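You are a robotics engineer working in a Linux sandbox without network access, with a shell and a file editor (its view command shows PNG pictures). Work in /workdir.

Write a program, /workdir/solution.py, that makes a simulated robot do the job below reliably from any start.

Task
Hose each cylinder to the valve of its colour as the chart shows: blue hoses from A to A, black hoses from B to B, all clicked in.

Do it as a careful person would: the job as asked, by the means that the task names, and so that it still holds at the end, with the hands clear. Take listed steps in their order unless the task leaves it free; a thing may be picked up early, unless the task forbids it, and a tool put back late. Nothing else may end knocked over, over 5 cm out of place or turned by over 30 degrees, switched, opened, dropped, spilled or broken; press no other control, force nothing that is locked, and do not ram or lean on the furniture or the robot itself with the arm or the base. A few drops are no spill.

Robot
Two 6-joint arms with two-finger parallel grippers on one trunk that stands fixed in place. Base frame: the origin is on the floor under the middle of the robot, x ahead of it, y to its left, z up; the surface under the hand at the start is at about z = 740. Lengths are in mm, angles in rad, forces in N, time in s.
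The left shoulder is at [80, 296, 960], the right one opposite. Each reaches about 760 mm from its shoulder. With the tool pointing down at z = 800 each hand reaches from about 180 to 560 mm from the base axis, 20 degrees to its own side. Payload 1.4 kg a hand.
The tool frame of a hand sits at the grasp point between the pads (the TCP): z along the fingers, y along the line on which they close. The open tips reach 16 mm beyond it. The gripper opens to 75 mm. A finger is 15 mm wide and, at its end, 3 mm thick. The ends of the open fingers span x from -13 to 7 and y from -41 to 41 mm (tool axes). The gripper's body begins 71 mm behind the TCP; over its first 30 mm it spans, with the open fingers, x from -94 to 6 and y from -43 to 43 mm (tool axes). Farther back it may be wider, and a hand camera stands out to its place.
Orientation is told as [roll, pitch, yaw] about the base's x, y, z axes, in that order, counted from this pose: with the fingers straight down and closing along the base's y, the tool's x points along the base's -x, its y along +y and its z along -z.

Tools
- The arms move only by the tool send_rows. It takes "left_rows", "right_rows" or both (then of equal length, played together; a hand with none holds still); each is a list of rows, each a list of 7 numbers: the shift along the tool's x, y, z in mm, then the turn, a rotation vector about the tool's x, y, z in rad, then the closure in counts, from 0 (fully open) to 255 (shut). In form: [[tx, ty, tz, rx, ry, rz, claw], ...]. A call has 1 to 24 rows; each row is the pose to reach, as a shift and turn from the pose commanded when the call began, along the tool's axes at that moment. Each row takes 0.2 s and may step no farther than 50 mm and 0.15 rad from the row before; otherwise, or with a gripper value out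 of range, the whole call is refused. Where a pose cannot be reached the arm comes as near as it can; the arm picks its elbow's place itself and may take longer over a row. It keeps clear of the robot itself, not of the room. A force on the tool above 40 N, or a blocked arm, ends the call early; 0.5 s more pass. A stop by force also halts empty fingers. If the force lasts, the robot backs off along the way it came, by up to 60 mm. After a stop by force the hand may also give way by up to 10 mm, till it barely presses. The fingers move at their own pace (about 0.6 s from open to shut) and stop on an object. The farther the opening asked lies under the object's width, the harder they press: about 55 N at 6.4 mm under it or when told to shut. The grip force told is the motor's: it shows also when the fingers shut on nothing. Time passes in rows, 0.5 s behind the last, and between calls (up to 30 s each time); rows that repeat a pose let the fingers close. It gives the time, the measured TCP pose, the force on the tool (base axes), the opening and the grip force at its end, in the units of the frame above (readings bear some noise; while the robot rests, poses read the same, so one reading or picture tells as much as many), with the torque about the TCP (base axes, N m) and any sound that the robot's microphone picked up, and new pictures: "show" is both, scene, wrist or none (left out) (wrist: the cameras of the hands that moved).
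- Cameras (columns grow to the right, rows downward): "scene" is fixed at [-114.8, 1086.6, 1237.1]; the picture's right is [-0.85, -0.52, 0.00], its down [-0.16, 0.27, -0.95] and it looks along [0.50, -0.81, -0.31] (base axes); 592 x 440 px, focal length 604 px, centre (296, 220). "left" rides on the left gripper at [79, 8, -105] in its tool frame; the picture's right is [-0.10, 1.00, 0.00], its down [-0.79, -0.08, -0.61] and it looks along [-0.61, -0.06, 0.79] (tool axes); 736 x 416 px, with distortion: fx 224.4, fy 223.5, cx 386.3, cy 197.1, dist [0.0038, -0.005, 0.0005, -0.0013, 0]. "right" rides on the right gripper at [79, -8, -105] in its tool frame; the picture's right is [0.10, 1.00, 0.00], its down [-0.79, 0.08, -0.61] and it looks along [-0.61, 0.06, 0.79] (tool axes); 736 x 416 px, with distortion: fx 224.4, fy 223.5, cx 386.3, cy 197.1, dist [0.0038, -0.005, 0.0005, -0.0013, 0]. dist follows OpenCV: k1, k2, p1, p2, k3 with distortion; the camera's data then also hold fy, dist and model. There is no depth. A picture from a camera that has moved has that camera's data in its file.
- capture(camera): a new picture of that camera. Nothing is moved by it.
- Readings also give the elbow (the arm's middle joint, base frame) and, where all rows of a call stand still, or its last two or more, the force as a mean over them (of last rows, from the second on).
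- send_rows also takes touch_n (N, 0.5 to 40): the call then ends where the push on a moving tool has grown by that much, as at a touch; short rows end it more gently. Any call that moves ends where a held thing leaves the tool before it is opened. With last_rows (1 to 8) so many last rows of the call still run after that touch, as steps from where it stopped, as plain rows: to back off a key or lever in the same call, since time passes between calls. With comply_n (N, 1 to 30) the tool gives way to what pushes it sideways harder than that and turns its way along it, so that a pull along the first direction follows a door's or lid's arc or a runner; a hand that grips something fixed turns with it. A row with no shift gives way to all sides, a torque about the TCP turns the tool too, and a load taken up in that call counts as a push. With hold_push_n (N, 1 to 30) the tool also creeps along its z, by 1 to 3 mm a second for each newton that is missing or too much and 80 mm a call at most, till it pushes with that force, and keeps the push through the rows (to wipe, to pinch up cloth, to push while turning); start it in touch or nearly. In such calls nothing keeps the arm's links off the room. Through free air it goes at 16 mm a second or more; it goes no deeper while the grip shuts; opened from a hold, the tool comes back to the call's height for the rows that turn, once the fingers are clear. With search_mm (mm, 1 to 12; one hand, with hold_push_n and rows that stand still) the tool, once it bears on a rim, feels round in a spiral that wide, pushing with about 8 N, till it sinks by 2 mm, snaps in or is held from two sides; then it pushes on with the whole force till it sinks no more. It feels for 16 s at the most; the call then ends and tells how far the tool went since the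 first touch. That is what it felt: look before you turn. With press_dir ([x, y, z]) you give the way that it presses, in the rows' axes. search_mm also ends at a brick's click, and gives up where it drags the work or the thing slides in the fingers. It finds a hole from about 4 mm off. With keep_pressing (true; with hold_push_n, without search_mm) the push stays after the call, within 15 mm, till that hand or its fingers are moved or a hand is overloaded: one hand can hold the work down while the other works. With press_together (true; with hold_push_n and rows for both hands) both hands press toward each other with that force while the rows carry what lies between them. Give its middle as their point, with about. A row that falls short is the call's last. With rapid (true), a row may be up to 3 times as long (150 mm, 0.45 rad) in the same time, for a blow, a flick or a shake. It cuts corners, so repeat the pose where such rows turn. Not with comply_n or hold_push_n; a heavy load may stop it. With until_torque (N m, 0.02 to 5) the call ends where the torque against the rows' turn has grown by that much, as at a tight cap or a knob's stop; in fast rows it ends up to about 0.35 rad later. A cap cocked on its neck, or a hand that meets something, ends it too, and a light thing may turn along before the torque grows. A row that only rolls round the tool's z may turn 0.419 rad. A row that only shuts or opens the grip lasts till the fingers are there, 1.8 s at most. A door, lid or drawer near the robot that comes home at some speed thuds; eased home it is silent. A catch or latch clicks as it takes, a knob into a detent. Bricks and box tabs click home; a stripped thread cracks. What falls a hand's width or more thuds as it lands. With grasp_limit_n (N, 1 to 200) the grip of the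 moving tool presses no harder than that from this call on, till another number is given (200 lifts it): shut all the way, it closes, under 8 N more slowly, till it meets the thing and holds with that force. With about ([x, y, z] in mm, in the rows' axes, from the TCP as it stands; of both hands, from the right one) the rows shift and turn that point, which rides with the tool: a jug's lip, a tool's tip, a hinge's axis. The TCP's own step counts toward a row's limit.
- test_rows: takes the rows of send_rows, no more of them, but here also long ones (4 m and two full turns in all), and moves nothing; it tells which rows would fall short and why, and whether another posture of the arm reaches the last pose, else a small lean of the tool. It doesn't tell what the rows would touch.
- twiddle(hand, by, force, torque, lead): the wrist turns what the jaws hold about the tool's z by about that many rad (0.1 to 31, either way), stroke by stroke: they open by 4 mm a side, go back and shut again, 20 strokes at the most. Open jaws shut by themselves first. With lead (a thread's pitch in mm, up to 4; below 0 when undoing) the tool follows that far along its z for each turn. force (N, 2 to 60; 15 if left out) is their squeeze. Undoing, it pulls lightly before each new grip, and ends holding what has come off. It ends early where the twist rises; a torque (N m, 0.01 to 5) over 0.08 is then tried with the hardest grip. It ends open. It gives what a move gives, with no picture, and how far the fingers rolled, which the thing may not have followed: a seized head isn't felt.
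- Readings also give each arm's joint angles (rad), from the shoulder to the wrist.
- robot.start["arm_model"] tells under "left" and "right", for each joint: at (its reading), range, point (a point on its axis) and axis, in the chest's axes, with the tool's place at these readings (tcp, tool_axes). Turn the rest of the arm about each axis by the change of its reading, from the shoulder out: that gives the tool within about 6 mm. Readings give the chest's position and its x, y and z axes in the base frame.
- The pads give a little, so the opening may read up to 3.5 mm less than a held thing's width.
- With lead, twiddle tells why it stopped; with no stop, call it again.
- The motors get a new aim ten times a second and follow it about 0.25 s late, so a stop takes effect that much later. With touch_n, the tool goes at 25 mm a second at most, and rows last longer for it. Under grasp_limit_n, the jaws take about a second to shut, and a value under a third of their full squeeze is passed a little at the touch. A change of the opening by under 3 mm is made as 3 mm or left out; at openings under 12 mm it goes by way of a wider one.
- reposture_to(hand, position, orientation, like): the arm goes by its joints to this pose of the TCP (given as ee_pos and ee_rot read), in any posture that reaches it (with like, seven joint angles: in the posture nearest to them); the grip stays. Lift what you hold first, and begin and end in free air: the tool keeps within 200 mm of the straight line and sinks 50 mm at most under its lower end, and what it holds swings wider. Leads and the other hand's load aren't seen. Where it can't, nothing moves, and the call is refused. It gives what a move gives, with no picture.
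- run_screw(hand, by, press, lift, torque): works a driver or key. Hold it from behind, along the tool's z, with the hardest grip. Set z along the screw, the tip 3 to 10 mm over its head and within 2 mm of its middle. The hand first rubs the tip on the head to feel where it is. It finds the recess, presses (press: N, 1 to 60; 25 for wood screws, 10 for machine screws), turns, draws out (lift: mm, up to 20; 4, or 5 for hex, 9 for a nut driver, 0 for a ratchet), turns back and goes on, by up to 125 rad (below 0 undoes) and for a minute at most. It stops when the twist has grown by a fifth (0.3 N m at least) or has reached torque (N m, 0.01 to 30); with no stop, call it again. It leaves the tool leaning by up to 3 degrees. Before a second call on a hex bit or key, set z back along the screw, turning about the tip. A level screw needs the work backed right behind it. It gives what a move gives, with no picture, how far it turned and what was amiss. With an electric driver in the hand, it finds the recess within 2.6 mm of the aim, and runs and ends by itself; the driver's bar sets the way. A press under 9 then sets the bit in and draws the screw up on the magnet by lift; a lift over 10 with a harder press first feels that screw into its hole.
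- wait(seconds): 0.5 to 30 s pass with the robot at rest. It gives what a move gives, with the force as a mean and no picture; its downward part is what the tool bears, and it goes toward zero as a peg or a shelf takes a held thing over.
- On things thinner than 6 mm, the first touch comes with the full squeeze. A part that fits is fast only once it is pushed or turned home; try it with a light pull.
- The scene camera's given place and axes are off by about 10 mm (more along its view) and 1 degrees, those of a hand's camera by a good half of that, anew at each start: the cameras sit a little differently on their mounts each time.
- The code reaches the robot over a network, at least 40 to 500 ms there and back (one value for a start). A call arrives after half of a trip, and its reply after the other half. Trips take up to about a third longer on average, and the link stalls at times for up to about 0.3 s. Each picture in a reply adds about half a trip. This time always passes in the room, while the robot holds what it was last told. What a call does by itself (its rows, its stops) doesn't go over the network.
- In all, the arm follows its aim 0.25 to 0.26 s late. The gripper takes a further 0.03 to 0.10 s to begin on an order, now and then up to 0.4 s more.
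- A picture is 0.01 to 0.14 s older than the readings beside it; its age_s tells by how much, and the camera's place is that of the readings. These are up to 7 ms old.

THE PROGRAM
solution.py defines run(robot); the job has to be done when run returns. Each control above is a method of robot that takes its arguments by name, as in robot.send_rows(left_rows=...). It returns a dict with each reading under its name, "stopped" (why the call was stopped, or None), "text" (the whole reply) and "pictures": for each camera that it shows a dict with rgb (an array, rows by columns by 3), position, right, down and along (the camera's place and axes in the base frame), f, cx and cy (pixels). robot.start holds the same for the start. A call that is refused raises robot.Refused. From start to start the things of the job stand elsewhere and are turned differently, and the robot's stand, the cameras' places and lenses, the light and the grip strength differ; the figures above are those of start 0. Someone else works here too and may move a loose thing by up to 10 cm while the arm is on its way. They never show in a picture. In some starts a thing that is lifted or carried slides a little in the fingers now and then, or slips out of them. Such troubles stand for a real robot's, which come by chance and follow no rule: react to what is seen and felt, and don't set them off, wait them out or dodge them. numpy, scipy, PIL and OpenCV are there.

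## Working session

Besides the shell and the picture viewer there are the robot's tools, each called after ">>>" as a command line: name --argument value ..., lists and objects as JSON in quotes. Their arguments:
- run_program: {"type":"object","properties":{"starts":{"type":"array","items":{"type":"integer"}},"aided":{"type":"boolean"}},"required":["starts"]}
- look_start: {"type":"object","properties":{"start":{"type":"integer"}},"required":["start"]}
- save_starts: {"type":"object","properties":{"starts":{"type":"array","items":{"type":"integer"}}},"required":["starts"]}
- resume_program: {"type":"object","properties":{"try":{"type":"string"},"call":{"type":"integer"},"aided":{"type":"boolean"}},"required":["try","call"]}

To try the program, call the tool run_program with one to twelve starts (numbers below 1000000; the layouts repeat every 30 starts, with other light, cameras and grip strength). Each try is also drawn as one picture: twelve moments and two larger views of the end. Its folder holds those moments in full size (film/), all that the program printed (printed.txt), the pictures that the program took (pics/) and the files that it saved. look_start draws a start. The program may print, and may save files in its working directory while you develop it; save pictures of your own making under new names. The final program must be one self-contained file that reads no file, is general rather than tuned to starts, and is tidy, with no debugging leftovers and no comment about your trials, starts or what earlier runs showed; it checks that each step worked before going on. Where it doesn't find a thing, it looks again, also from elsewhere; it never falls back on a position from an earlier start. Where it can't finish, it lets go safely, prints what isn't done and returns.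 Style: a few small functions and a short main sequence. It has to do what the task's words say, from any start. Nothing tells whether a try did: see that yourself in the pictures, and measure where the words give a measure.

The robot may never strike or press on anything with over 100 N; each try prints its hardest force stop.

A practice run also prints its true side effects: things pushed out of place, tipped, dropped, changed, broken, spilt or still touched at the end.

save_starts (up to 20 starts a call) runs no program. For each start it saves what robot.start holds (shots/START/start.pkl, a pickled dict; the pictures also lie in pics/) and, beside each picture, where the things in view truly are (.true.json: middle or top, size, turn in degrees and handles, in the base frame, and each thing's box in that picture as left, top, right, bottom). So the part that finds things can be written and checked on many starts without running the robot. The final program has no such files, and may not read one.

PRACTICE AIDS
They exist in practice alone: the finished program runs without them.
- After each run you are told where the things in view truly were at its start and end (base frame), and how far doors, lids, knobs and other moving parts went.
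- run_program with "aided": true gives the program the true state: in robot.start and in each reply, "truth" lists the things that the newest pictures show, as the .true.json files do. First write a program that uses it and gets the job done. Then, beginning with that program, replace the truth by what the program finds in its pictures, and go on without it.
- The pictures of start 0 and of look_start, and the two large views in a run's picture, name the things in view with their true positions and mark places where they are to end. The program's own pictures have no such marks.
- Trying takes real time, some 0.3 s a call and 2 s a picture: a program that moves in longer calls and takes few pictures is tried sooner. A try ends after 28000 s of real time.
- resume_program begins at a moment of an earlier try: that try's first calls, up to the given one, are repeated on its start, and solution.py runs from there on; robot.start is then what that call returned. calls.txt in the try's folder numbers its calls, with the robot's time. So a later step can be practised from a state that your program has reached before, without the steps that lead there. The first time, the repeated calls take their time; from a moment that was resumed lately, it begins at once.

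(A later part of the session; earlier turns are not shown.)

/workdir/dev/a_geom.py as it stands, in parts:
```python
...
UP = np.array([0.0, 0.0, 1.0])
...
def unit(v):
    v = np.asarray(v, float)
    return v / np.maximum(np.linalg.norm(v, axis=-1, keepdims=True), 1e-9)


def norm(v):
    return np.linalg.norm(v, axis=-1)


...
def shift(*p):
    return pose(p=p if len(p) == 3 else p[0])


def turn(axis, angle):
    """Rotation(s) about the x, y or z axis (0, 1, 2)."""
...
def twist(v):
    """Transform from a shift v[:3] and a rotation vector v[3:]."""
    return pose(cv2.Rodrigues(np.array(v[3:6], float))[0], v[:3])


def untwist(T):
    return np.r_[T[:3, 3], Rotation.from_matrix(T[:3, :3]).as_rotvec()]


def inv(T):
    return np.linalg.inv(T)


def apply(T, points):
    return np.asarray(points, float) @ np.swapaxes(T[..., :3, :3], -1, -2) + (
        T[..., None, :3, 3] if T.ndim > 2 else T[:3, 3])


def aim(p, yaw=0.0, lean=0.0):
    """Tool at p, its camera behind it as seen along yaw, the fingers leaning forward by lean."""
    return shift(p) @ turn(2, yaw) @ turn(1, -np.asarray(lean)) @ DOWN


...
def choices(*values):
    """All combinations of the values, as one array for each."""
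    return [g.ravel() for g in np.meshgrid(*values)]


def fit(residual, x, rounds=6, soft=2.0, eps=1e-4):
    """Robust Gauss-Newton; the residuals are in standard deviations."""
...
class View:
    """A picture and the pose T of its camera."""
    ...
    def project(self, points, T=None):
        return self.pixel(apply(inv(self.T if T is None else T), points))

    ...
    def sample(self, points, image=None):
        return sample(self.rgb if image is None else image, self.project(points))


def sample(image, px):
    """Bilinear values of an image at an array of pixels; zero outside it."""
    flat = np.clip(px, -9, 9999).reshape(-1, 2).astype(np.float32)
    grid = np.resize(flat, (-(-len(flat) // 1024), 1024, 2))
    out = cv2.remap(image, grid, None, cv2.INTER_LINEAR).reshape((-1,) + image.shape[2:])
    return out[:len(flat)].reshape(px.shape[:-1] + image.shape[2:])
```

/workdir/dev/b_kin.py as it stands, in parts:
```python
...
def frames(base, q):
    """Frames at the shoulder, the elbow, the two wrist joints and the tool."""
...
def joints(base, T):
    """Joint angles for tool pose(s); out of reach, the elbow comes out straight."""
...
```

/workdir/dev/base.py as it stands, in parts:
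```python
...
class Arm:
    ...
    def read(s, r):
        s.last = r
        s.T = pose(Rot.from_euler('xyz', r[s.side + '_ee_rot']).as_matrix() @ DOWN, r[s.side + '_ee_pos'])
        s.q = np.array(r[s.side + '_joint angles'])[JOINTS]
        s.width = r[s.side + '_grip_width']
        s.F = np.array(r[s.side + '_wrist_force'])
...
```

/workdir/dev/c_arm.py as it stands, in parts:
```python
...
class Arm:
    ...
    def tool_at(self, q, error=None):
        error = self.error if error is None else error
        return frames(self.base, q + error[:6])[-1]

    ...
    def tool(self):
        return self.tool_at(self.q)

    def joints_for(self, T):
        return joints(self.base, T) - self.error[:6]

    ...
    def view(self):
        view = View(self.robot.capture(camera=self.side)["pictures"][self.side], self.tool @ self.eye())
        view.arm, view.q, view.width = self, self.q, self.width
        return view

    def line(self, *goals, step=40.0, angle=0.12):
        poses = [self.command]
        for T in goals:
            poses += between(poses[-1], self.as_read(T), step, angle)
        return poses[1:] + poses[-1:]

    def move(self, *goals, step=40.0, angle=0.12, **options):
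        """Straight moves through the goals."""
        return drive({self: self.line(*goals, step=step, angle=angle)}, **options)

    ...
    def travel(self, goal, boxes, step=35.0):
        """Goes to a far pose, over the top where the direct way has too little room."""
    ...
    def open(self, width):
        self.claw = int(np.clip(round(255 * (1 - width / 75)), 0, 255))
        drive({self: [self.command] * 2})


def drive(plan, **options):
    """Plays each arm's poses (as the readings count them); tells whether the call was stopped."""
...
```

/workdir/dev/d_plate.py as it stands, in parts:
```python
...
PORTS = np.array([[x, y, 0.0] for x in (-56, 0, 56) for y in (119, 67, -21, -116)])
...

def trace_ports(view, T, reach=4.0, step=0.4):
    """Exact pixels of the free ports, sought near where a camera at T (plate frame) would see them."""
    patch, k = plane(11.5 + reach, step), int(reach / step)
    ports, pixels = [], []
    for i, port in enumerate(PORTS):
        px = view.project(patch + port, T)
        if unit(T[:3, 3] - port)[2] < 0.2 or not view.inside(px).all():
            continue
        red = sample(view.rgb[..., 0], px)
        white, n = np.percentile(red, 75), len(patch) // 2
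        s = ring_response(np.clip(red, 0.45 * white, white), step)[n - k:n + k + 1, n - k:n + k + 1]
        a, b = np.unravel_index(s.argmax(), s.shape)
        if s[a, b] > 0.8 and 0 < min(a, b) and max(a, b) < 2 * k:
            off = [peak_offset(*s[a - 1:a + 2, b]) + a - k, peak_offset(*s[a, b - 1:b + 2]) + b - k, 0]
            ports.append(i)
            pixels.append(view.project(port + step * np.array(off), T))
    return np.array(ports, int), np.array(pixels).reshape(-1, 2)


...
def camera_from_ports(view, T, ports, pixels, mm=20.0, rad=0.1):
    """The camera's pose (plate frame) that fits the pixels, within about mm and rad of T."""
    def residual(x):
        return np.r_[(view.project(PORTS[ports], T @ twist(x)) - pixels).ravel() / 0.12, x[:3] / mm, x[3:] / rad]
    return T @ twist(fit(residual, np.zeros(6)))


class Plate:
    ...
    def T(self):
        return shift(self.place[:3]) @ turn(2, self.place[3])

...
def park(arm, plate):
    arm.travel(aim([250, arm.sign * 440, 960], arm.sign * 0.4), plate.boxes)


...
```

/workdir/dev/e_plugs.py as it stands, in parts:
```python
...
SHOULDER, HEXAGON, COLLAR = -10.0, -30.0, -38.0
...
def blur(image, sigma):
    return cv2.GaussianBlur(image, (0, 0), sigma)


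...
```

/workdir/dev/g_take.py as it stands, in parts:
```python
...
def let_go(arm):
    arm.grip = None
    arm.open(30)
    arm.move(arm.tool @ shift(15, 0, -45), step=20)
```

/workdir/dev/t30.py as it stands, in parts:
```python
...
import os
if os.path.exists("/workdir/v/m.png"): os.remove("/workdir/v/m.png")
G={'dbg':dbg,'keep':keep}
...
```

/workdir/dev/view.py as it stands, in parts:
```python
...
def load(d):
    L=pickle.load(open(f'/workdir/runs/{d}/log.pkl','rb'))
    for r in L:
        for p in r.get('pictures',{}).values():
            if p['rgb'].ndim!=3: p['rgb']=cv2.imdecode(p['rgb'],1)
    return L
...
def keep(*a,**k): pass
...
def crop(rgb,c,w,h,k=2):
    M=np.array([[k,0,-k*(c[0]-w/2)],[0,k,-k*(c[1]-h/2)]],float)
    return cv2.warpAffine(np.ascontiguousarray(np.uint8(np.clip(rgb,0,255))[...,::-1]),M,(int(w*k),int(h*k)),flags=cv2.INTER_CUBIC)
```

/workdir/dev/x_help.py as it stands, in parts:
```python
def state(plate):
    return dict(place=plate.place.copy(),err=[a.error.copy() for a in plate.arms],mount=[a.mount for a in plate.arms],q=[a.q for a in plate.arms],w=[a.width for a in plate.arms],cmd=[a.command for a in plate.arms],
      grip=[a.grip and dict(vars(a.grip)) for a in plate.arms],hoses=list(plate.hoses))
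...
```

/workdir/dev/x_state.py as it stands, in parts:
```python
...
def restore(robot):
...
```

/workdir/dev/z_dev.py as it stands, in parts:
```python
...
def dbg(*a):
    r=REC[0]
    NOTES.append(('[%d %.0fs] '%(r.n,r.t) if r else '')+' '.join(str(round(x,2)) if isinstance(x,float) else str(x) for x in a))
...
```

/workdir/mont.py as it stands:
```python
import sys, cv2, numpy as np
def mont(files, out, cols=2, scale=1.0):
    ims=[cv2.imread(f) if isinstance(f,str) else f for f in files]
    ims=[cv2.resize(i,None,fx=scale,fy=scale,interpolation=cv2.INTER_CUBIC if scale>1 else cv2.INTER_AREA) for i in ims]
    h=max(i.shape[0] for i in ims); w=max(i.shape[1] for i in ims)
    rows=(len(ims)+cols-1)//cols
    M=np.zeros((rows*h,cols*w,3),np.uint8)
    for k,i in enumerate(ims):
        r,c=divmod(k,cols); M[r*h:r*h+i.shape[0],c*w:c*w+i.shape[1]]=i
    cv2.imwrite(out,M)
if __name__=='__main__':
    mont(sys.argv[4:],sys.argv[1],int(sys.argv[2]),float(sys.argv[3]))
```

```bash
cd /workdir/dev; cat > h0.py <<'EOF'
def plug_in_hand(view, plug, width):
    """Corrects the pose of a held plug along and across the picture by its edges; tells how well they fit."""
    step, eye = 0.25, view.T[:3, 3]
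    u, v = np.meshgrid(np.arange(-50, 12, step), np.arange(-13, 13.1, step), indexing="ij")
    side = unit(np.cross(plug[:3, 0], plug[:3, 3] - eye))
    front = np.cross(plug[:3, 0], side)

    def edges(radius, axis):
        """Edge strength on the plane that lies so far before the plug's axis."""
        points = plug[:3, 3] + u[..., None] * plug[:3, 0] + v[..., None] * side + radius * front
        return np.sqrt(norm(np.gradient(blur(np.sqrt(view.sample(points)), 1.5), axis=axis)))

    def mean(image, along, across):
        """Means over these offsets, for each shift of up to 8 mm along and 4 mm across."""
        i, j = choices(np.int32((np.array(along) + 42) / step), np.int32(np.round((np.array(across) + 9) / step)))
        return np.mean([image[a:a + 65, b:b + 33] for a, b in zip(i, j)], 0)
    flanks, ends = edges(0, 1), edges(6, 0)
    nipple, hexagon = (np.sqrt(mean(flanks, along, [r]) * mean(flanks, along, [-r]))
                       for along, r in ((range(-8, -1), 2.4), (range(-17, -10), width / 2 + 0.2)))
    score = nipple + hexagon + mean(ends, [SHOULDER], (-5, -4, -3, 3, 4, 5)) + mean(ends, [HEXAGON], range(-3, 4))
    a, b = np.unravel_index(score.argmax(), score.shape)
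    return shift((a * step - 8) * plug[:3, 0] + (b * step - 4) * side) @ plug, score[a, b] / score.mean(), a * step - 8, b * step - 4
EOF
cat > t32.py <<'EOF'
from view import *
import os
if os.path.exists("/workdir/v/m.png"): os.remove("/workdir/v/m.png")
G={'dbg':dbg,'keep':keep}
for f in 'a_geom b_kin c_arm d_plate e_plugs h0'.split(): exec(open(f+'.py').read(),G)
globals().update(G)
ims=[]
for d in sys.argv[1:]:
  L=load(d); S={r['n']:(c,p) for r in L for c,p in r.get('pictures',{}).items()}
  for r in L:
    if r.get('tag')=='hover' and 'T' in r or r.get('what')=='both':
        i=int(r['side']=='right'); st=r['st']; n=r['n']+('T' not in r)
        eye=twist(st['err'][i][6:])@st['mount'][i]; plug=st['grip'][i]['plug'].copy(); plug[1,3]=0
        c,p=S[n]; v=View(p,eye); k=4; w,h=48,76
        new,q,a,b=plug_in_hand(v,plug,st['w'][i]); print(d,n,c,'%.2f'%q,a,b,st['w'][i])
        c0=v.project(apply(plug,[-15,0,0])); im=crop(v.rgb*1.3,c0,w,h,k)
        def dot(P,col):
            for q in v.project(P).reshape(-1,2): cv2.circle(im,tuple(np.int32(np.round((q-c0+[w/2,h/2])*k))),1,col,-1)
        side=unit(np.cross(new[:3,0],new[:3,3]-eye[:3,3])); front=np.cross(new[:3,0],side)
        dot(np.array([new[:3,3]+x*new[:3,0]+y*side+f*front for x,y,f in[(0,2.4,0),(0,-2.4,0),(-5,2.4,0),(-5,-2.4,0),(-12,6.5,0),(-12,-6.5,0),(-10,0,6),(-30,0,6)]]),(0,0,255))
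        cv2.putText(im,'%d %s'%(n,c),(5,15),0,0.5,(0,255,255),1); ims.append(im)
mont(ims,'/workdir/v/m.png',8)
EOF
python3 t32.py 036_start39 034_start32 034_start36 034_start39
```

```text
036_start39 8 left 1.81 1.5 1.0 13.5
036_start39 12 left 1.83 1.75 1.0 13.5
036_start39 21 left 1.75 1.5 0.75 13.5
036_start39 67 right 1.55 -7.25 3.0 11.6
036_start39 71 right 1.54 1.5 -0.75 11.6
036_start39 80 right 1.48 2.0 -0.75 11.6
034_start32 82 left 2.27 0.5 0.0 13.4
034_start32 83 right 2.07 -1.0 -0.75 13.3
034_start32 132 left 2.78 -0.25 -0.5 13.0
034_start32 133 right 1.93 -0.75 -1.5 13.4
034_start36 85 left 2.27 0.5 0.25 13.5
034_start36 86 right 1.73 -6.75 -1.5 13.2
034_start36 131 left 1.91 -0.5 0.5 11.7
034_start36 132 right 1.94 -0.25 -1.75 13.5
034_start39 85 left 1.90 1.5 -0.5 13.5
034_start39 86 right 1.62 1.0 -0.5 12.7
034_start39 138 left 2.20 0.25 0.25 13.2
034_start39 139 right 1.99 -0.75 -1.25 13.5
```

View /workdir/v/m.png

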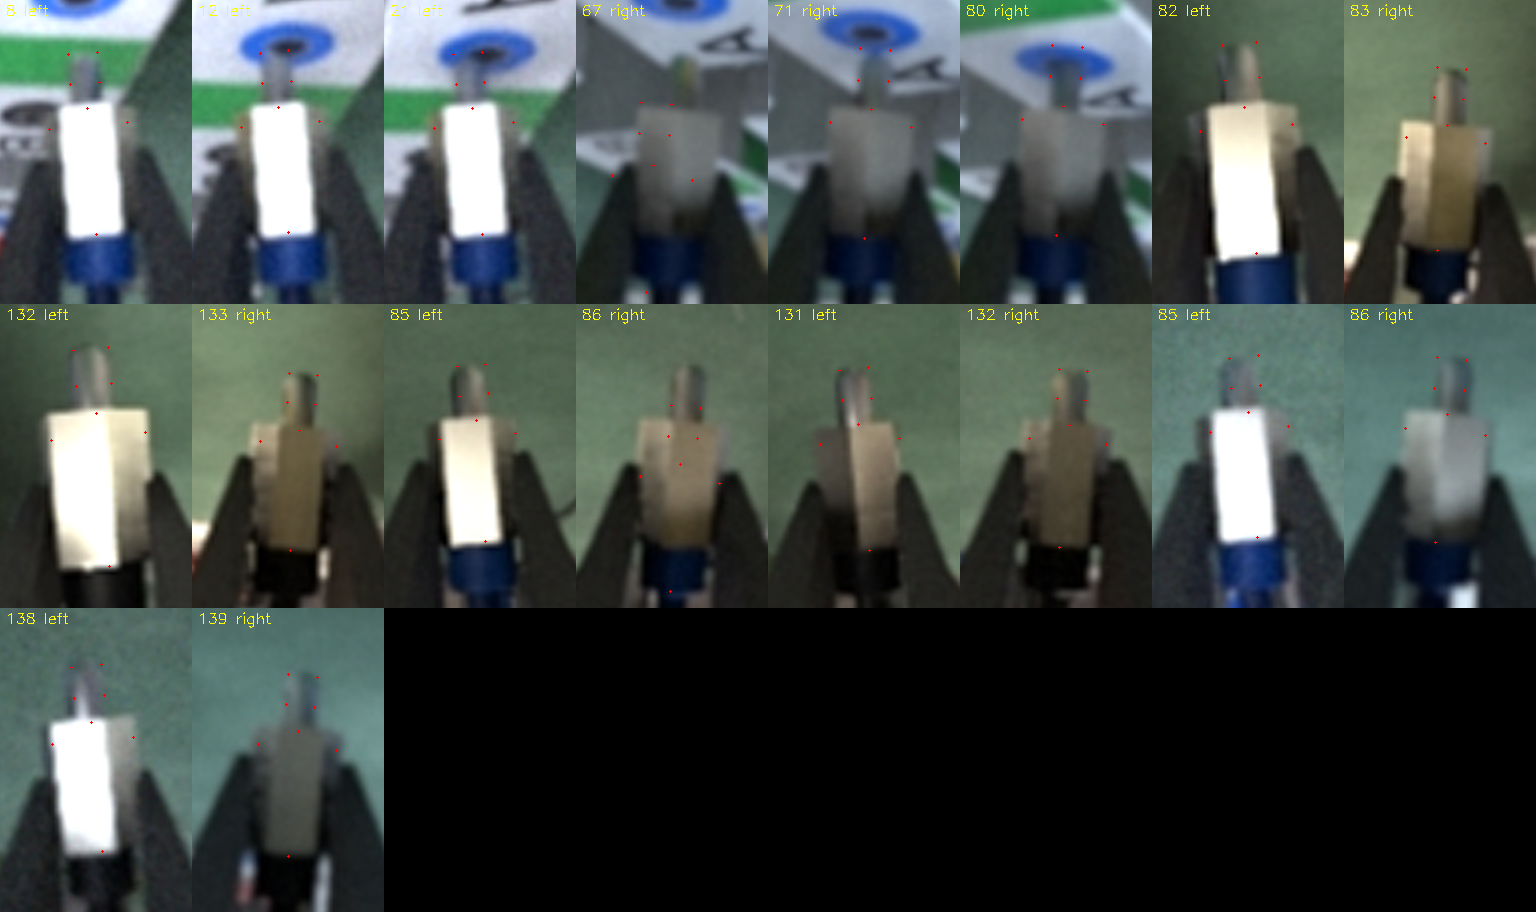

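```bash
cd /workdir/dev; cat > t33.py <<'EOF'
from view import *
import os
if os.path.exists("/workdir/v/m.png"): os.remove("/workdir/v/m.png")
G={'dbg':dbg,'keep':keep}
for f in 'a_geom b_kin c_arm d_plate e_plugs'.split(): exec(open(f+'.py').read(),G)
globals().update(G)
ims=[]
for d in sys.argv[1:]:
  L=load(d); c=[r for r in L if r.get('tag')=='cal'][0]; st=c['st']
  for i,s in enumerate(('left','right')):
    P=[r['pictures'][s] for r in L if r['n']<=c['n'] and s in r.get('pictures',{})]
    eye=twist(st['err'][i][6:])@st['mount'][i]; v=View(P[0],eye); mx=np.percentile([p['rgb'].max(-1) for p in P],85,0).astype(np.float32)
    z,y=np.meshgrid(np.arange(24,-12,-0.25),np.arange(-55,55.1,0.25),indexing='ij')
    top=v.sample(np.stack([0*z+7,y,z],-1),mx); g=np.gradient(np.log(top+5),axis=1)
    rows=(z[:,0]<12)&(z[:,0]>-4); a=y[0][(-g[rows]*(y[0]<-36)).argmax(1)]; b=y[0][(g[rows]*(y[0]>36)).argmax(1)]
    col=top[:,abs(abs(y[0]-np.median(a+b)/2)-39.5)<0.6].mean(1); tipz=z[(-np.gradient(np.log(col+5))).argmax(),0]
    print(d,s,len(P),'lat %.2f±%.2f half %.2f tipz %.2f'%(np.mean(a+b)/2,np.std(a+b)/2,np.mean(b-a)/2,tipz),st['mount'][i][:3,3].round(),st['err'][i][6:9].round(1),round(P[0]['f']))
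    ims.append(cv2.cvtColor(np.uint8(top),cv2.COLOR_GRAY2BGR))
mont(ims,'/workdir/v/m.png',2)
EOF
python3 t33.py 034_start32 034_start36 034_start39; grep -l "plate" ../runs/*/notes.txt | tr '\n' ' ' | sed 's/..\/runs\///g; s/\/notes.txt//g'
```

```text
034_start32 left 9 lat -0.12±0.09 half 41.10 tipz 12.75 [  79.    8. -105.] [-11.1   0.1  13. ] 224
034_start32 right 11 lat 0.70±0.14 half 41.03 tipz 12.50 [  79.   -8. -104.] [11.6  0.5 -3.1] 224
034_start36 left 11 lat -0.82±0.13 half 41.01 tipz 12.25 [  79.    8. -105.] [ 6.2  3.  -4.3] 224
034_start36 right 11 lat 1.33±0.14 half 41.34 tipz 12.75 [  79.   -9. -104.] [ 5.5  1.4 -5.2] 224
034_start39 left 11 lat -0.48±0.15 half 40.68 tipz 12.00 [  79.    8. -105.] [ 2.7 -1.3 -2.8] 224
034_start39 right 11 lat 0.83±0.14 half 41.17 tipz 13.75 [  79.   -9. -104.] [ 5.1  3.2 -2.6] 224
029_start32 029_start36 029_start39 030_start32 030_start36 030_start39 034_start32 034_start36 034_start39 
```

View /workdir/v/m.png

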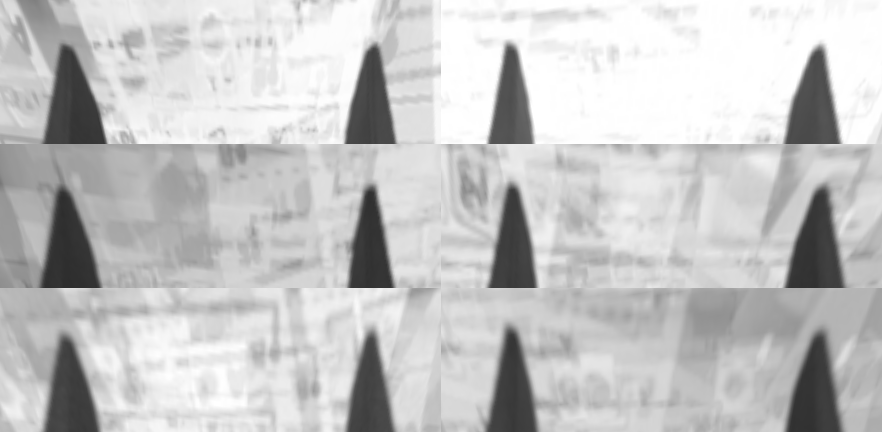

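```bash
cd /workdir/dev; cat > h_insert.py <<'EOF'


# ---------------------------------------------------------------- plugging in

STIFFNESS = np.array([80, 80, 80, 10, 10, 10]) * 1000.0  # of the joints, N mm per rad
TILT = np.radians(17)


def slid(view, plug):
    """How far a held plug is out along its axis, told by the step from bright metal to the dark collar."""
    along, across = choices(np.arange(-12, 12.1, 0.25), (-2, -1, 0, 1, 2))
    side = unit(np.cross(plug[:3, 0], plug[:3, 3] - view.T[:3, 3]))
    points = apply(plug, np.outer(along + HEXAGON, [1, 0, 0])) + np.outer(across, side) + 6 * np.cross(plug[:3, 0], side)
    red = np.log(view.sample(points)[:, 0].reshape(5, -1).mean(0) + 20)
    return np.convolve(red, [1] * 8 + [0] + [-1] * 8, "valid").argmax() * 0.25 - 10


class Plugging:
    """An arm that brings its plug to a port; offsets count from the port, with x pointing away from the hand."""

    def __init__(self, arm, plate, port, yaw):
        self.arm, self.plate = arm, plate
        self.on_plate = shift(PORTS[port]) @ turn(2, yaw)
        self.frame = plate.T @ self.on_plate

    @property
    def tip(self):
        return (inv(self.frame) @ self.arm.tool @ self.arm.grip.plug)[:3, 3]

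    def pose(self, tilt, offset):
        T = aim([0, 0, 0], 0, self.arm.grip.slant - tilt)
        return self.frame @ shift(offset - apply(T, self.arm.grip.plug[:3, 3])) @ T

    def aims(self, tilt, offset, force=(0, 0, 0)):
        """What the soft joints have to be told so that they hold this pose while the tip exerts this force."""
        q = self.arm.joints_for(self.pose(tilt, offset))
        work = (self.arm.tool_at(q + 1e-4 * np.eye(7, 6)) @ self.arm.grip.plug)[:, :3, 3] @ self.frame[:3, :3] @ force
        return q + (work[:6] - work[6]) / 1e-4 / STIFFNESS

    def play(self, aims):
        drive({self.arm: list(frames(self.arm.base, np.array(aims))[-1])})

    def ease(self, goal, rows=3, shake=0):
        """Goes to these aims, then shakes the friction out of the joints."""
        start = joints(self.arm.base, self.arm.command)
        rows = max(rows, int(abs(goal - start).max() / 0.06) + 1)
        dither = np.linspace(0.010, 0.003, shake) * (-1) ** np.arange(shake)
        self.play([*np.linspace(start, goal, rows + 1)[1:], *(goal + dither[:, None]), goal])

    def look(self):
        view = self.arm.view()
        T = self.on_plate @ inv(self.frame) @ view.T
        for reach in (9.0, 3.0):
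            ports, pixels = trace_ports(view, T, reach)
            if len(ports):
                T = camera_from_ports(view, T, ports, pixels, 3, 0.015)
        old = self.frame
        self.frame = view.T @ inv(T) @ self.on_plate
        s = slid(view, self.arm.tool @ self.arm.grip.plug)
        self.arm.grip.plug = self.arm.grip.plug @ shift(s, 0, 0)
        dbg('  look', self.arm.side, ports, untwist(inv(old) @ self.frame), 'slid', s, 'tip', self.tip.round(1))
        keep('hover', side=self.arm.side, frame=self.frame, T=view.T, plug=self.arm.tool @ self.arm.grip.plug, st=state(self.plate))
        return view

    def seat(self, aside, start=0):
        self.ease(self.aims(TILT, [9, start, 2]))
        self.ease(self.aims(TILT, [9, start, 0], [0, 0, -4]))
        self.look()
        top, pull, log = self.tip[2], 1.5, []
        for _ in range(12):
            tip = self.tip
            way = unit([-2.5, np.clip(aside - tip[1], -3, 3), 0])
            self.ease(self.aims(TILT, tip + 1.5 * way, pull * way - 4 * UP), 1)
            log.append('%.1f:%s' % (pull, (self.tip - top * UP).round(1)))
            pull += 0.25 * (1.8 - norm(self.tip - tip))
            if self.tip[0] < -5 or pull > 4.5:
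                break
        dbg('drag', *log)
        self.ease(self.aims(0.03, self.tip - 2 * UP, -8 * UP), 5, 4)
        dbg('upright', (self.tip - top * UP).round(1), self.arm.force)
EOF
cat > e31.py <<'EOF'
def run(robot):
    plate=restore(robot); L,R=plate.arms
    R.grip.plug=R.grip.plug@shift(-24,0,0)@turn(1,np.radians(-5))@shift(24,0,0); R.grip.plug[1,3]=0.83; L.grip.plug[1,3]=-0.48
    J=[Plugging(L,plate,8,-1.3),Plugging(R,plate,6,1.0)]
    drive({j.arm:j.arm.line(shift(0,0,60)@j.arm.tool,j.pose(TILT,[9,0,70]),j.pose(TILT,[9,0,10]),step=25) for j in J})
    for j in J:
        for y in (2.5,-2.5):
            j.seat(0,y)
            p=j.tip; j.ease(j.aims(0.03,p),2); j.ease(j.aims(0.03,[p[0],p[1],10]),2)
EOF
./build.sh a_geom.py b_kin.py c_arm.py d_plate.py e_plugs.py f_fetch.py g_take.py h_insert.py x_help.py x_state.py e31.py
```

```text
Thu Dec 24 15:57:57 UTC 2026
```

>>> resume_program --try "034_start39" --call 85 --aided true

```text
start 39: the program ran to its end; ended at 238 s after 76 calls; force stops 0; side effects: air blue hose0 a is still touched; air blue hose0 b is still touched; picture: runs/039_start39/film.png
truly, at the start (base frame, mm): blue air hose middle [323.0, 293.0, 744.0]; blue hose plug middle [280.0, 200.0, 746.0], turned -7.0 degrees; blue hose plug middle [342.0, 192.0, 746.0], turned -7.0 degrees; blue air hose middle [495.0, 290.0, 744.0]; blue hose plug middle [467.0, 191.0, 746.0], turned 1.0 degrees; blue hose plug middle [529.0, 192.0, 746.0], turned 1.0 degrees; blue air hose middle [619.0, 297.0, 744.0]; blue hose plug middle [609.0, 195.0, 746.0], turned 12.0 degrees; blue hose plug middle [670.0, 207.0, 746.0], turned 12.0 degrees; black air hose middle [390.0, -435.0, 744.0]; black hose plug middle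 [363.0, -335.0, 746.0], turned -3.0 degrees; black hose plug middle [425.0, -338.0, 746.0], turned -3.0 degrees; black air hose middle [469.0, -355.0, 744.0]; black hose plug middle [439.0, -256.0, 746.0], turned 0.0 degrees; black hose plug middle [501.0, -257.0, 746.0], turned 0.0 degrees; black air hose middle [632.0, -377.0, 744.0]
truly, at the end (base frame, mm): blue air hose middle [521.0, 32.0, 892.0]; blue hose plug middle [551.0, 98.0, 803.0], turned -164.0 degrees; blue hose plug middle [498.0, -42.0, 800.0], turned 119.0 degrees; blue air hose middle [495.0, 290.0, 744.0]; blue hose plug middle [467.0, 191.0, 746.0], turned 1.0 degrees; blue hose plug middle [529.0, 192.0, 746.0], turned 1.0 degrees; blue air hose middle [619.0, 297.0, 744.0]; blue hose plug middle [609.0, 195.0, 746.0], turned 12.0 degrees; blue hose plug middle [670.0, 207.0, 746.0], turned 12.0 degrees; black air hose middle [390.0, -435.0, 744.0]; black hose plug middle [363.0, -335.0, 746.0], turned -3.0 degrees; black hose plug middle [425.0, -338.0, 746.0], turned -3.0 degrees; black air hose middle [469.0, -355.0, 744.0]; black hose plug middle [439.0, -256.0, 746.0], turned 0.0 degrees; black hose plug middle [501.0, -257.0, 746.0], turned 0.0 degrees; black air hose middle [632.0, -377.0, 744.0]
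```

```bash
cd /workdir/dev; cat ../runs/039_start39/notes.txt | cut -c1-400; python3 t30.py 039_start39
```

```text
[7 153s]   look left [0 1 4 5 8] [-0.831 -0.058 -0.06   0.002  0.001  0.002] slid 1.0 tip [ 8.8 -0.7 -1.2]
[19 166s] drag 1.5:[7.5 0.1 0. ] 1.6:[ 7.1 -0.2 -0.5] 1.8:[ 6.2 -0.2 -0.6] 2.1:[ 5.2 -0.1 -0.7] 2.2:[ 5.   0.1 -0.6] 2.6:[ 4.9  0.1 -0.4] 3.0:[ 4.1  0.  -0.6] 3.3:[ 0.2  0.9 -1.4] 2.7:[ 0.3  0.2 -1.8] 2.9:[ 0.   0.8 -2. ] 3.2:[-0.3 -0.4 -2.5] 3.3:[-0.1  1.3 -2.2]
[20 169s] upright [ 1.   0.5 -5.6] [ 2.  -0.9  7. ]
[25 175s]   look left [0 1 4 5 8] [ 1.986 -1.714 -0.318 -0.001 -0.001 -0.007] slid 0.0 tip [ 3.6 -3.2 -1. ]
[37 187s] drag 1.5:[ 0.7 -0.5  0. ] 0.9:[ 0.5 -1.2 -0.3] 1.2:[ 0.3 -0.8 -0.3] 1.5:[ 0.1 -0.5 -0.2] 1.9:[-0.8 -0.3 -0.3] 2.1:[-2.2  0.  -0.7] 2.2:[-4.   0.3 -1. ] 2.2:[-4.1  0.4 -0.7] 2.5:[-4.4  0.  -1. ] 2.8:[-4.4  0.3 -1.1] 3.2:[-4.7  0.4 -0.7] 3.5:[-5.   0.1 -1. ]
[38 190s] upright [-3.4 -0.3 -1.6] [0.3 0.2 9.5]
[43 196s]   look right [ 1  2  6 10 11] [-0.521 -0.073 -0.531  0.001 -0.    -0.002] slid 2.0 tip [ 6.3  2.2 -0.8]
[55 209s] drag 1.5:[ 5.2  0.8 -0.1] 1.5:[ 5.   1.1 -0.1] 1.9:[ 4.8  0.7 -0.4] 2.2:[ 4.7  0.7 -0.5] 2.6:[ 4.1  0.8 -0.3] 2.9:[ 3.8  0.6 -0.3] 3.2:[ 3.5  0.6 -0.5] 3.6:[ 1.3  0.3 -0.7] 3.5:[ 0.3  0.6 -0.8] 3.7:[ 0.   0.3 -0.8] 4.0:[-3.  -1.4 -1.2] 3.6:[-3.3  0.8 -1.6]
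[56 212s] upright [-1.1  0.9 -5.3] [1.3 0.9 6.7]
[61 219s]   look right [ 1  2 10 11] [ 0.993  1.706 -0.137 -0.003  0.002  0.   ] slid 0.0 tip [ 5.2 -1.6 -0.6]
[73 232s] drag 1.5:[ 3.7 -0.2  0.1] 1.4:[ 3.  -1.6 -0.1] 1.5:[ 3.2 -0.5 -0.2] 1.7:[ 2.3 -1.8 -0.3] 1.7:[ 2.9 -0.6  0.3] 1.8:[ 1.9 -2.3 -0.2] 1.7:[ 3.1 -0.5  0. ] 1.6:[ 2.  -1.4 -0.5] 1.7:[ 2.1 -0.6 -0.4] 1.9:[ 1.5 -1.6 -0.1] 2.1:[ 1.7 -0.8 -0.3] 2.3:[ 1.1 -1.7 -0.4]
[74 235s] upright [ 1.2 -2.2 -2. ] [-0.3  1.2  5.9]
cpu 1
```

View /workdir/v/m.png

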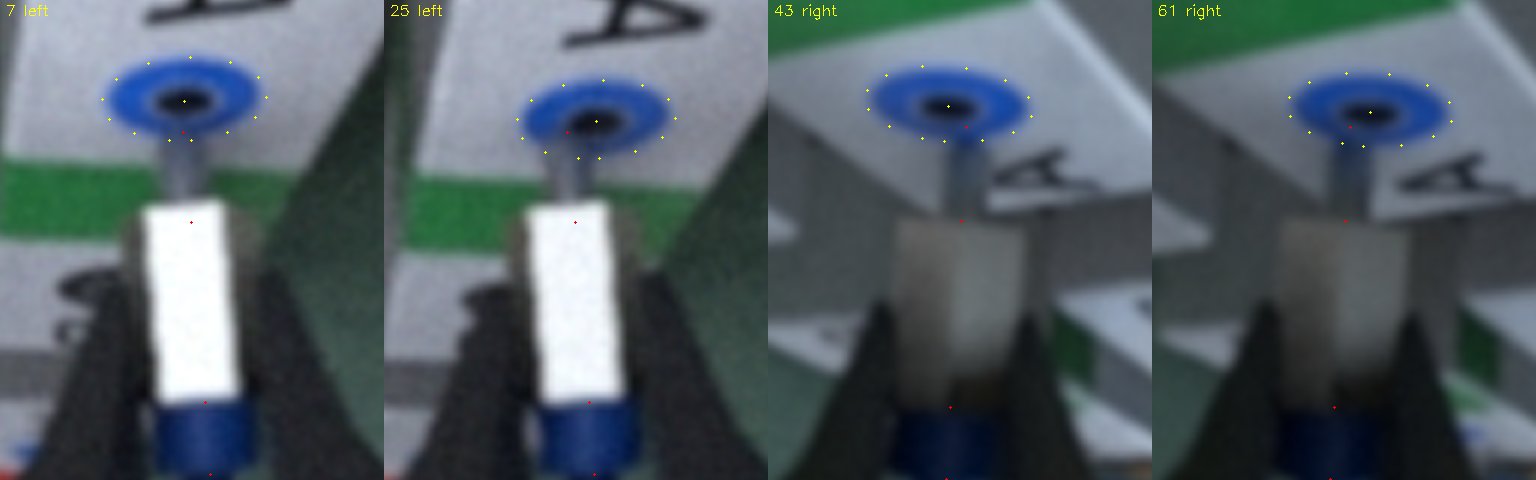

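```bash
cd /workdir/dev; python3 - <<'EOF'
import re
s=open('d_plate.py').read()
s=s.replace('''def trace_ports(view, T, reach=4.0, step=0.4):
    """Exact pixels of the free ports, sought near where a camera at T (plate frame) would see them."""''','''def trace_ports(view, T, reach=4.0, step=0.4, half_hidden=None):
    """Exact pixels of the free ports, sought near where a camera at T (plate frame) would see them."""''')
s=s.replace("if s[a, b] > 0.8 and","if s[a, b] > (0.5 if i == half_hidden else 0.8) and")
open('d_plate.py','w').write(s)
s=open('h_insert.py').read()
s=s[:s.index('    def look(self):')]
s=s.replace("self.arm, self.plate = arm, plate","self.arm, self.port = arm, port")
s+='''    def look(self):
        """Corrects where the port is taken to be, and the plug in the fingers; tells whether the port was seen."""
        view, grip = self.arm.view(), self.arm.grip
        grip.plug = grip.plug @ shift(slid(view, self.arm.tool @ grip.plug), 0, 0)
        T = self.on_plate @ inv(self.frame) @ view.T
        for reach in (8.0, 3.0):
            ports, pixels = trace_ports(view, T, reach, half_hidden=self.port)
            if len(ports):
                T = camera_from_ports(view, T, ports, pixels, 2, 0.015)
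        self.frame = view.T @ inv(T) @ self.on_plate
        self.ports=ports; keep('hover', side=self.arm.side, frame=self.frame, T=view.T, plug=self.arm.tool @ grip.plug) #dbg
        return self.port in ports

    def seat(self, aside):
        """Sets the tilted nipple down beyond the hole and draws it back till it drops in."""
        self.ease(self.aims(TILT, [11, self.start, 2]))
        self.ease(self.aims(TILT, [11, self.start, 0], -4 * UP))
        pull, last, log = 2.0, np.inf, []
        for _ in range(12):
            self.look()
            tip = self.tip
            log.append('%.1f:%s%s' % (pull, tip.round(1), '' if self.port in self.ports else '?'))
            if tip[0] < -6 or pull > (3.6 if tip[0] < 2.5 else 5):
                break
            pull, last = pull + 0.5 * (tip[0] > last - 1.5), tip[0]
            way = unit([-max(tip[0], 3), 1.5 * (aside - tip[1]), 0])
            self.ease(self.aims(TILT, tip + 1.5 * way, pull * way - 4 * UP), 1)
        dbg('drag', self.arm.side, self.ports, *log)
        self.ease(self.aims(0.03, self.tip - 2 * UP, -8 * UP), 5, 4)
        dbg('upright', self.tip.round(1), self.arm.force)
        return self.tip[2] < -4.5

    def snap(self):
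        """Pushes the seated plug home; it latches only when it is quite upright, so the tilt is varied."""
        for tilt in np.radians([1.5, -2, 5, -5.5, 8.5]):
            self.ease(self.aims(tilt, self.tip - UP, -8 * UP), 2, 2)
            tip = self.tip
            self.play([self.aims(tilt, tip - 2 * UP, -push * UP) for push in (12, 16, 19, 22, 24, 26, 21, 15, 8)])
            dbg('pulse', round(np.degrees(tilt), 1), tip.round(1), self.tip.round(1), self.arm.force, 'snap' in self.arm.reply["text"])
            if "snap" in self.arm.reply["text"]:
                return True
        return False
'''
open('h_insert.py','w').write(s)
EOF
cat > e32.py <<'EOF'
def run(robot):
    plate=restore(robot); L,R=plate.arms
    R.grip.plug=R.grip.plug@shift(-24,0,0)@turn(1,np.radians(-5))@shift(24,0,0); R.grip.plug[1,3]=0.83; L.grip.plug[1,3]=-0.48
    J=[Plugging(L,plate,8,-1.3),Plugging(R,plate,6,1.0)]
    drive({j.arm:j.arm.line(shift(0,0,60)@j.arm.tool,j.pose(TILT,[9,0,70]),j.pose(TILT,[9,0,10]),step=25) for j in J})
    for j in J:
        for y in (3,0,-2.5):
            j.start=y; ok=j.seat(0)
            if y>=0: p=j.tip; j.ease(j.aims(0.03,p),2); j.ease(j.aims(0.03,[p[0],p[1],10]),2)
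        j.ok=ok
    for j in J:
        if j.ok: j.snap()
    for j in J:
        p=j.tip; tilt=j.arm.grip.slant-np.arccos(-j.arm.tool[2,2]); j.ease(j.aims(tilt,p,6*UP),4); dbg('pulled',j.tip.round(1),j.arm.force); j.ease(j.aims(tilt,p),3); dbg('slack',j.tip.round(1),j.arm.force)
    for j in J:
        let_go(j.arm); j.arm.move(shift(0,0,80)@j.arm.tool)
    for a in (L,R): park(a,plate)
    L.travel(aim([330,60,1000],0,0.1),plate.solid); L.view()
EOF
./build.sh a_geom.py b_kin.py c_arm.py d_plate.py e_plugs.py f_fetch.py g_take.py h_insert.py x_help.py x_state.py e32.py
```

```text
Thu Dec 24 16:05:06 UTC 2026
```

>>> resume_program --try "034_start39" --call 85 --aided true

```text
start 39: the program ran to its end; ended at 289 s after 138 calls; force stops 0; side effects: none; picture: runs/040_start39/film.png
truly, at the start (base frame, mm): blue air hose middle [323.0, 293.0, 744.0]; blue hose plug middle [280.0, 200.0, 746.0], turned -7.0 degrees; blue hose plug middle [342.0, 192.0, 746.0], turned -7.0 degrees; blue air hose middle [495.0, 290.0, 744.0]; blue hose plug middle [467.0, 191.0, 746.0], turned 1.0 degrees; blue hose plug middle [529.0, 192.0, 746.0], turned 1.0 degrees; blue air hose middle [619.0, 297.0, 744.0]; blue hose plug middle [609.0, 195.0, 746.0], turned 12.0 degrees; blue hose plug middle [670.0, 207.0, 746.0], turned 12.0 degrees; black air hose middle [390.0, -435.0, 744.0]; black hose plug middle [363.0, -335.0, 746.0], turned -3.0 degrees; black hose plug middle [425.0, -338.0, 746.0], turned -3.0 degrees; black air hose middle [469.0, -355.0, 744.0]; black hose plug middle [439.0, -256.0, 746.0], turned 0.0 degrees; black hose plug middle [501.0, -257.0, 746.0], turned 0.0 degrees; black air hose middle [632.0, -377.0, 744.0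]
truly, at the end (base frame, mm): blue air hose middle [513.0, 54.0, 868.0]; blue hose plug middle [556.0, 94.0, 790.0], turned -164.0 degrees; blue hose plug middle [514.0, 3.0, 763.0], turned -160.0 degrees; blue air hose middle [495.0, 290.0, 744.0]; blue hose plug middle [467.0, 191.0, 746.0], turned 1.0 degrees; blue hose plug middle [529.0, 192.0, 746.0], turned 1.0 degrees; blue air hose middle [619.0, 297.0, 744.0]; blue hose plug middle [609.0, 195.0, 746.0], turned 12.0 degrees; blue hose plug middle [670.0, 207.0, 746.0], turned 12.0 degrees; black air hose middle [390.0, -435.0, 744.0]; black hose plug middle [363.0, -335.0, 746.0], turned -3.0 degrees; black hose plug middle [425.0, -338.0, 746.0], turned -3.0 degrees; black air hose middle [469.0, -355.0, 744.0]; black hose plug middle [439.0, -256.0, 746.0], turned 0.0 degrees; black hose plug middle [501.0, -257.0, 746.0], turned 0.0 degrees; black air hose middle [632.0, -377.0, 744.0]
```

```bash
cd /workdir/dev; cat ../runs/040_start39/notes.txt | cut -c1-400
```

```text
[25 165s] drag left [0 1 4 5 8] 2.0:[10.   0.6 -1.2] 2.0:[ 8.8  0.1 -1.3] 2.5:[ 8.4  0.1 -1.2] 3.0:[ 8.1  0.1 -1.2] 3.5:[ 2.7  0.2 -1.7] 3.5:[ 2.7  0.1 -2.4] 4.0:[ 2.6  0.  -2.4] 4.5:[ 2.6  0.1 -2.4] 5.0:[ 2.7  0.  -2.5] 5.5:[ 2.6  0.  -2.5]
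[26 168s] upright [ 5.3  0.3 -5. ] [ 0.3 -1.7  7.1]
[47 185s] drag left [0 1 4 5 8] 2.0:[ 2.9  0.1 -2.9] 2.0:[ 2.8  0.  -3.1] 2.5:[ 2.7  0.1 -3. ] 3.0:[ 2.7  0.1 -3. ] 3.5:[ 2.7  0.1 -2.8] 4.0:[ 2.6  0.1 -3. ] 4.5:[ 2.6  0.1 -3.1] 5.0:[ 2.6  0.1 -3.1] 5.5:[ 2.5  0.1 -3. ]
[48 188s] upright [ 5.3  0.2 -5.8] [ 0.4 -1.1  7.3]
[69 205s] drag left [0 1 4 5 8] 2.0:[ 2.9  0.1 -2.3] 2.0:[ 2.7  0.1 -3. ] 2.5:[ 2.6  0.1 -3. ] 3.0:[ 2.7  0.1 -3. ] 3.5:[ 2.6  0.1 -3. ] 4.0:[ 2.6  0.1 -2.8] 4.5:[ 2.5  0.1 -3. ] 5.0:[ 2.5  0.1 -3. ] 5.5:[ 2.5  0.1 -3.1]
[70 208s] upright [ 5.2 -0.5 -5.6] [-1.7 -1.5  6.1]
[85 219s] drag right [ 1  2  6 10 11] 2.0:[ 7.8  2.5 -0.8] 2.0:[ 7.4  2.4 -0.8] 2.5:[ 7.4  2.4 -0.8] 3.0:[ 7.1  2.2 -0.8] 3.5:[ 6.1  1.7 -0.8] 4.0:[ 4.6  1.  -0.5] 4.5:[ 2.2  0.3 -0.7]
[86 223s] upright [ 2.   2.7 -4. ] [ 1.3 -0.1  7.3]
[103 237s] drag right [ 1  2  6 10 11] 2.0:[ 5.3 -1.4 -0.4] 2.0:[ 4.  -0.6 -0.7] 2.5:[ 2.8 -0.2 -0.7] 3.0:[ 2.5 -0.1 -0.5] 3.5:[-0.4 -0.5 -1. ] 3.5:[-0.4 -0.3 -1.2] 4.0:[-0.3 -0.4 -1.3]
[104 241s] upright [ 1.6 -0.7 -4.2] [0.7 2.  7.8]
[121 256s] drag right [ 1  2  6 10 11] 2.0:[ 6.3 -1.9 -0.3] 2.0:[ 6.2 -1.8 -0.3] 2.5:[ 6.1 -1.8 -0.3] 3.0:[ 5.5 -1.4 -0.3] 3.5:[ 5.  -1.2 -0.5] 4.0:[ 3.6 -0.5 -0.3] 4.5:[-0.2 -0.4 -0.5]
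[122 260s] upright [ 1.1 -1.  -4. ] [0.4 0.9 5.1]
[124 264s]   >> heard: snap
[124 264s] pulse 1.5 [ 5.7 -0.1 -5.8] [  5.5  -0.  -10.7] [-1.8  0.2  8.3] True
[125 266s] pulled [ 8.8 -0.1 -3.2] [-3.2  0.  -8.1]
[126 267s] slack [ 8.1 -0.6 -5.3] [0.6 0.1 0.9]
[127 269s] pulled [ 5.2 -0.5  0.5] [-1.4 -0.4 -3.2]
[128 270s] slack [ 3.6 -1.1 -0.4] [-0.4  0.3 -0.5]
cpu 5
```

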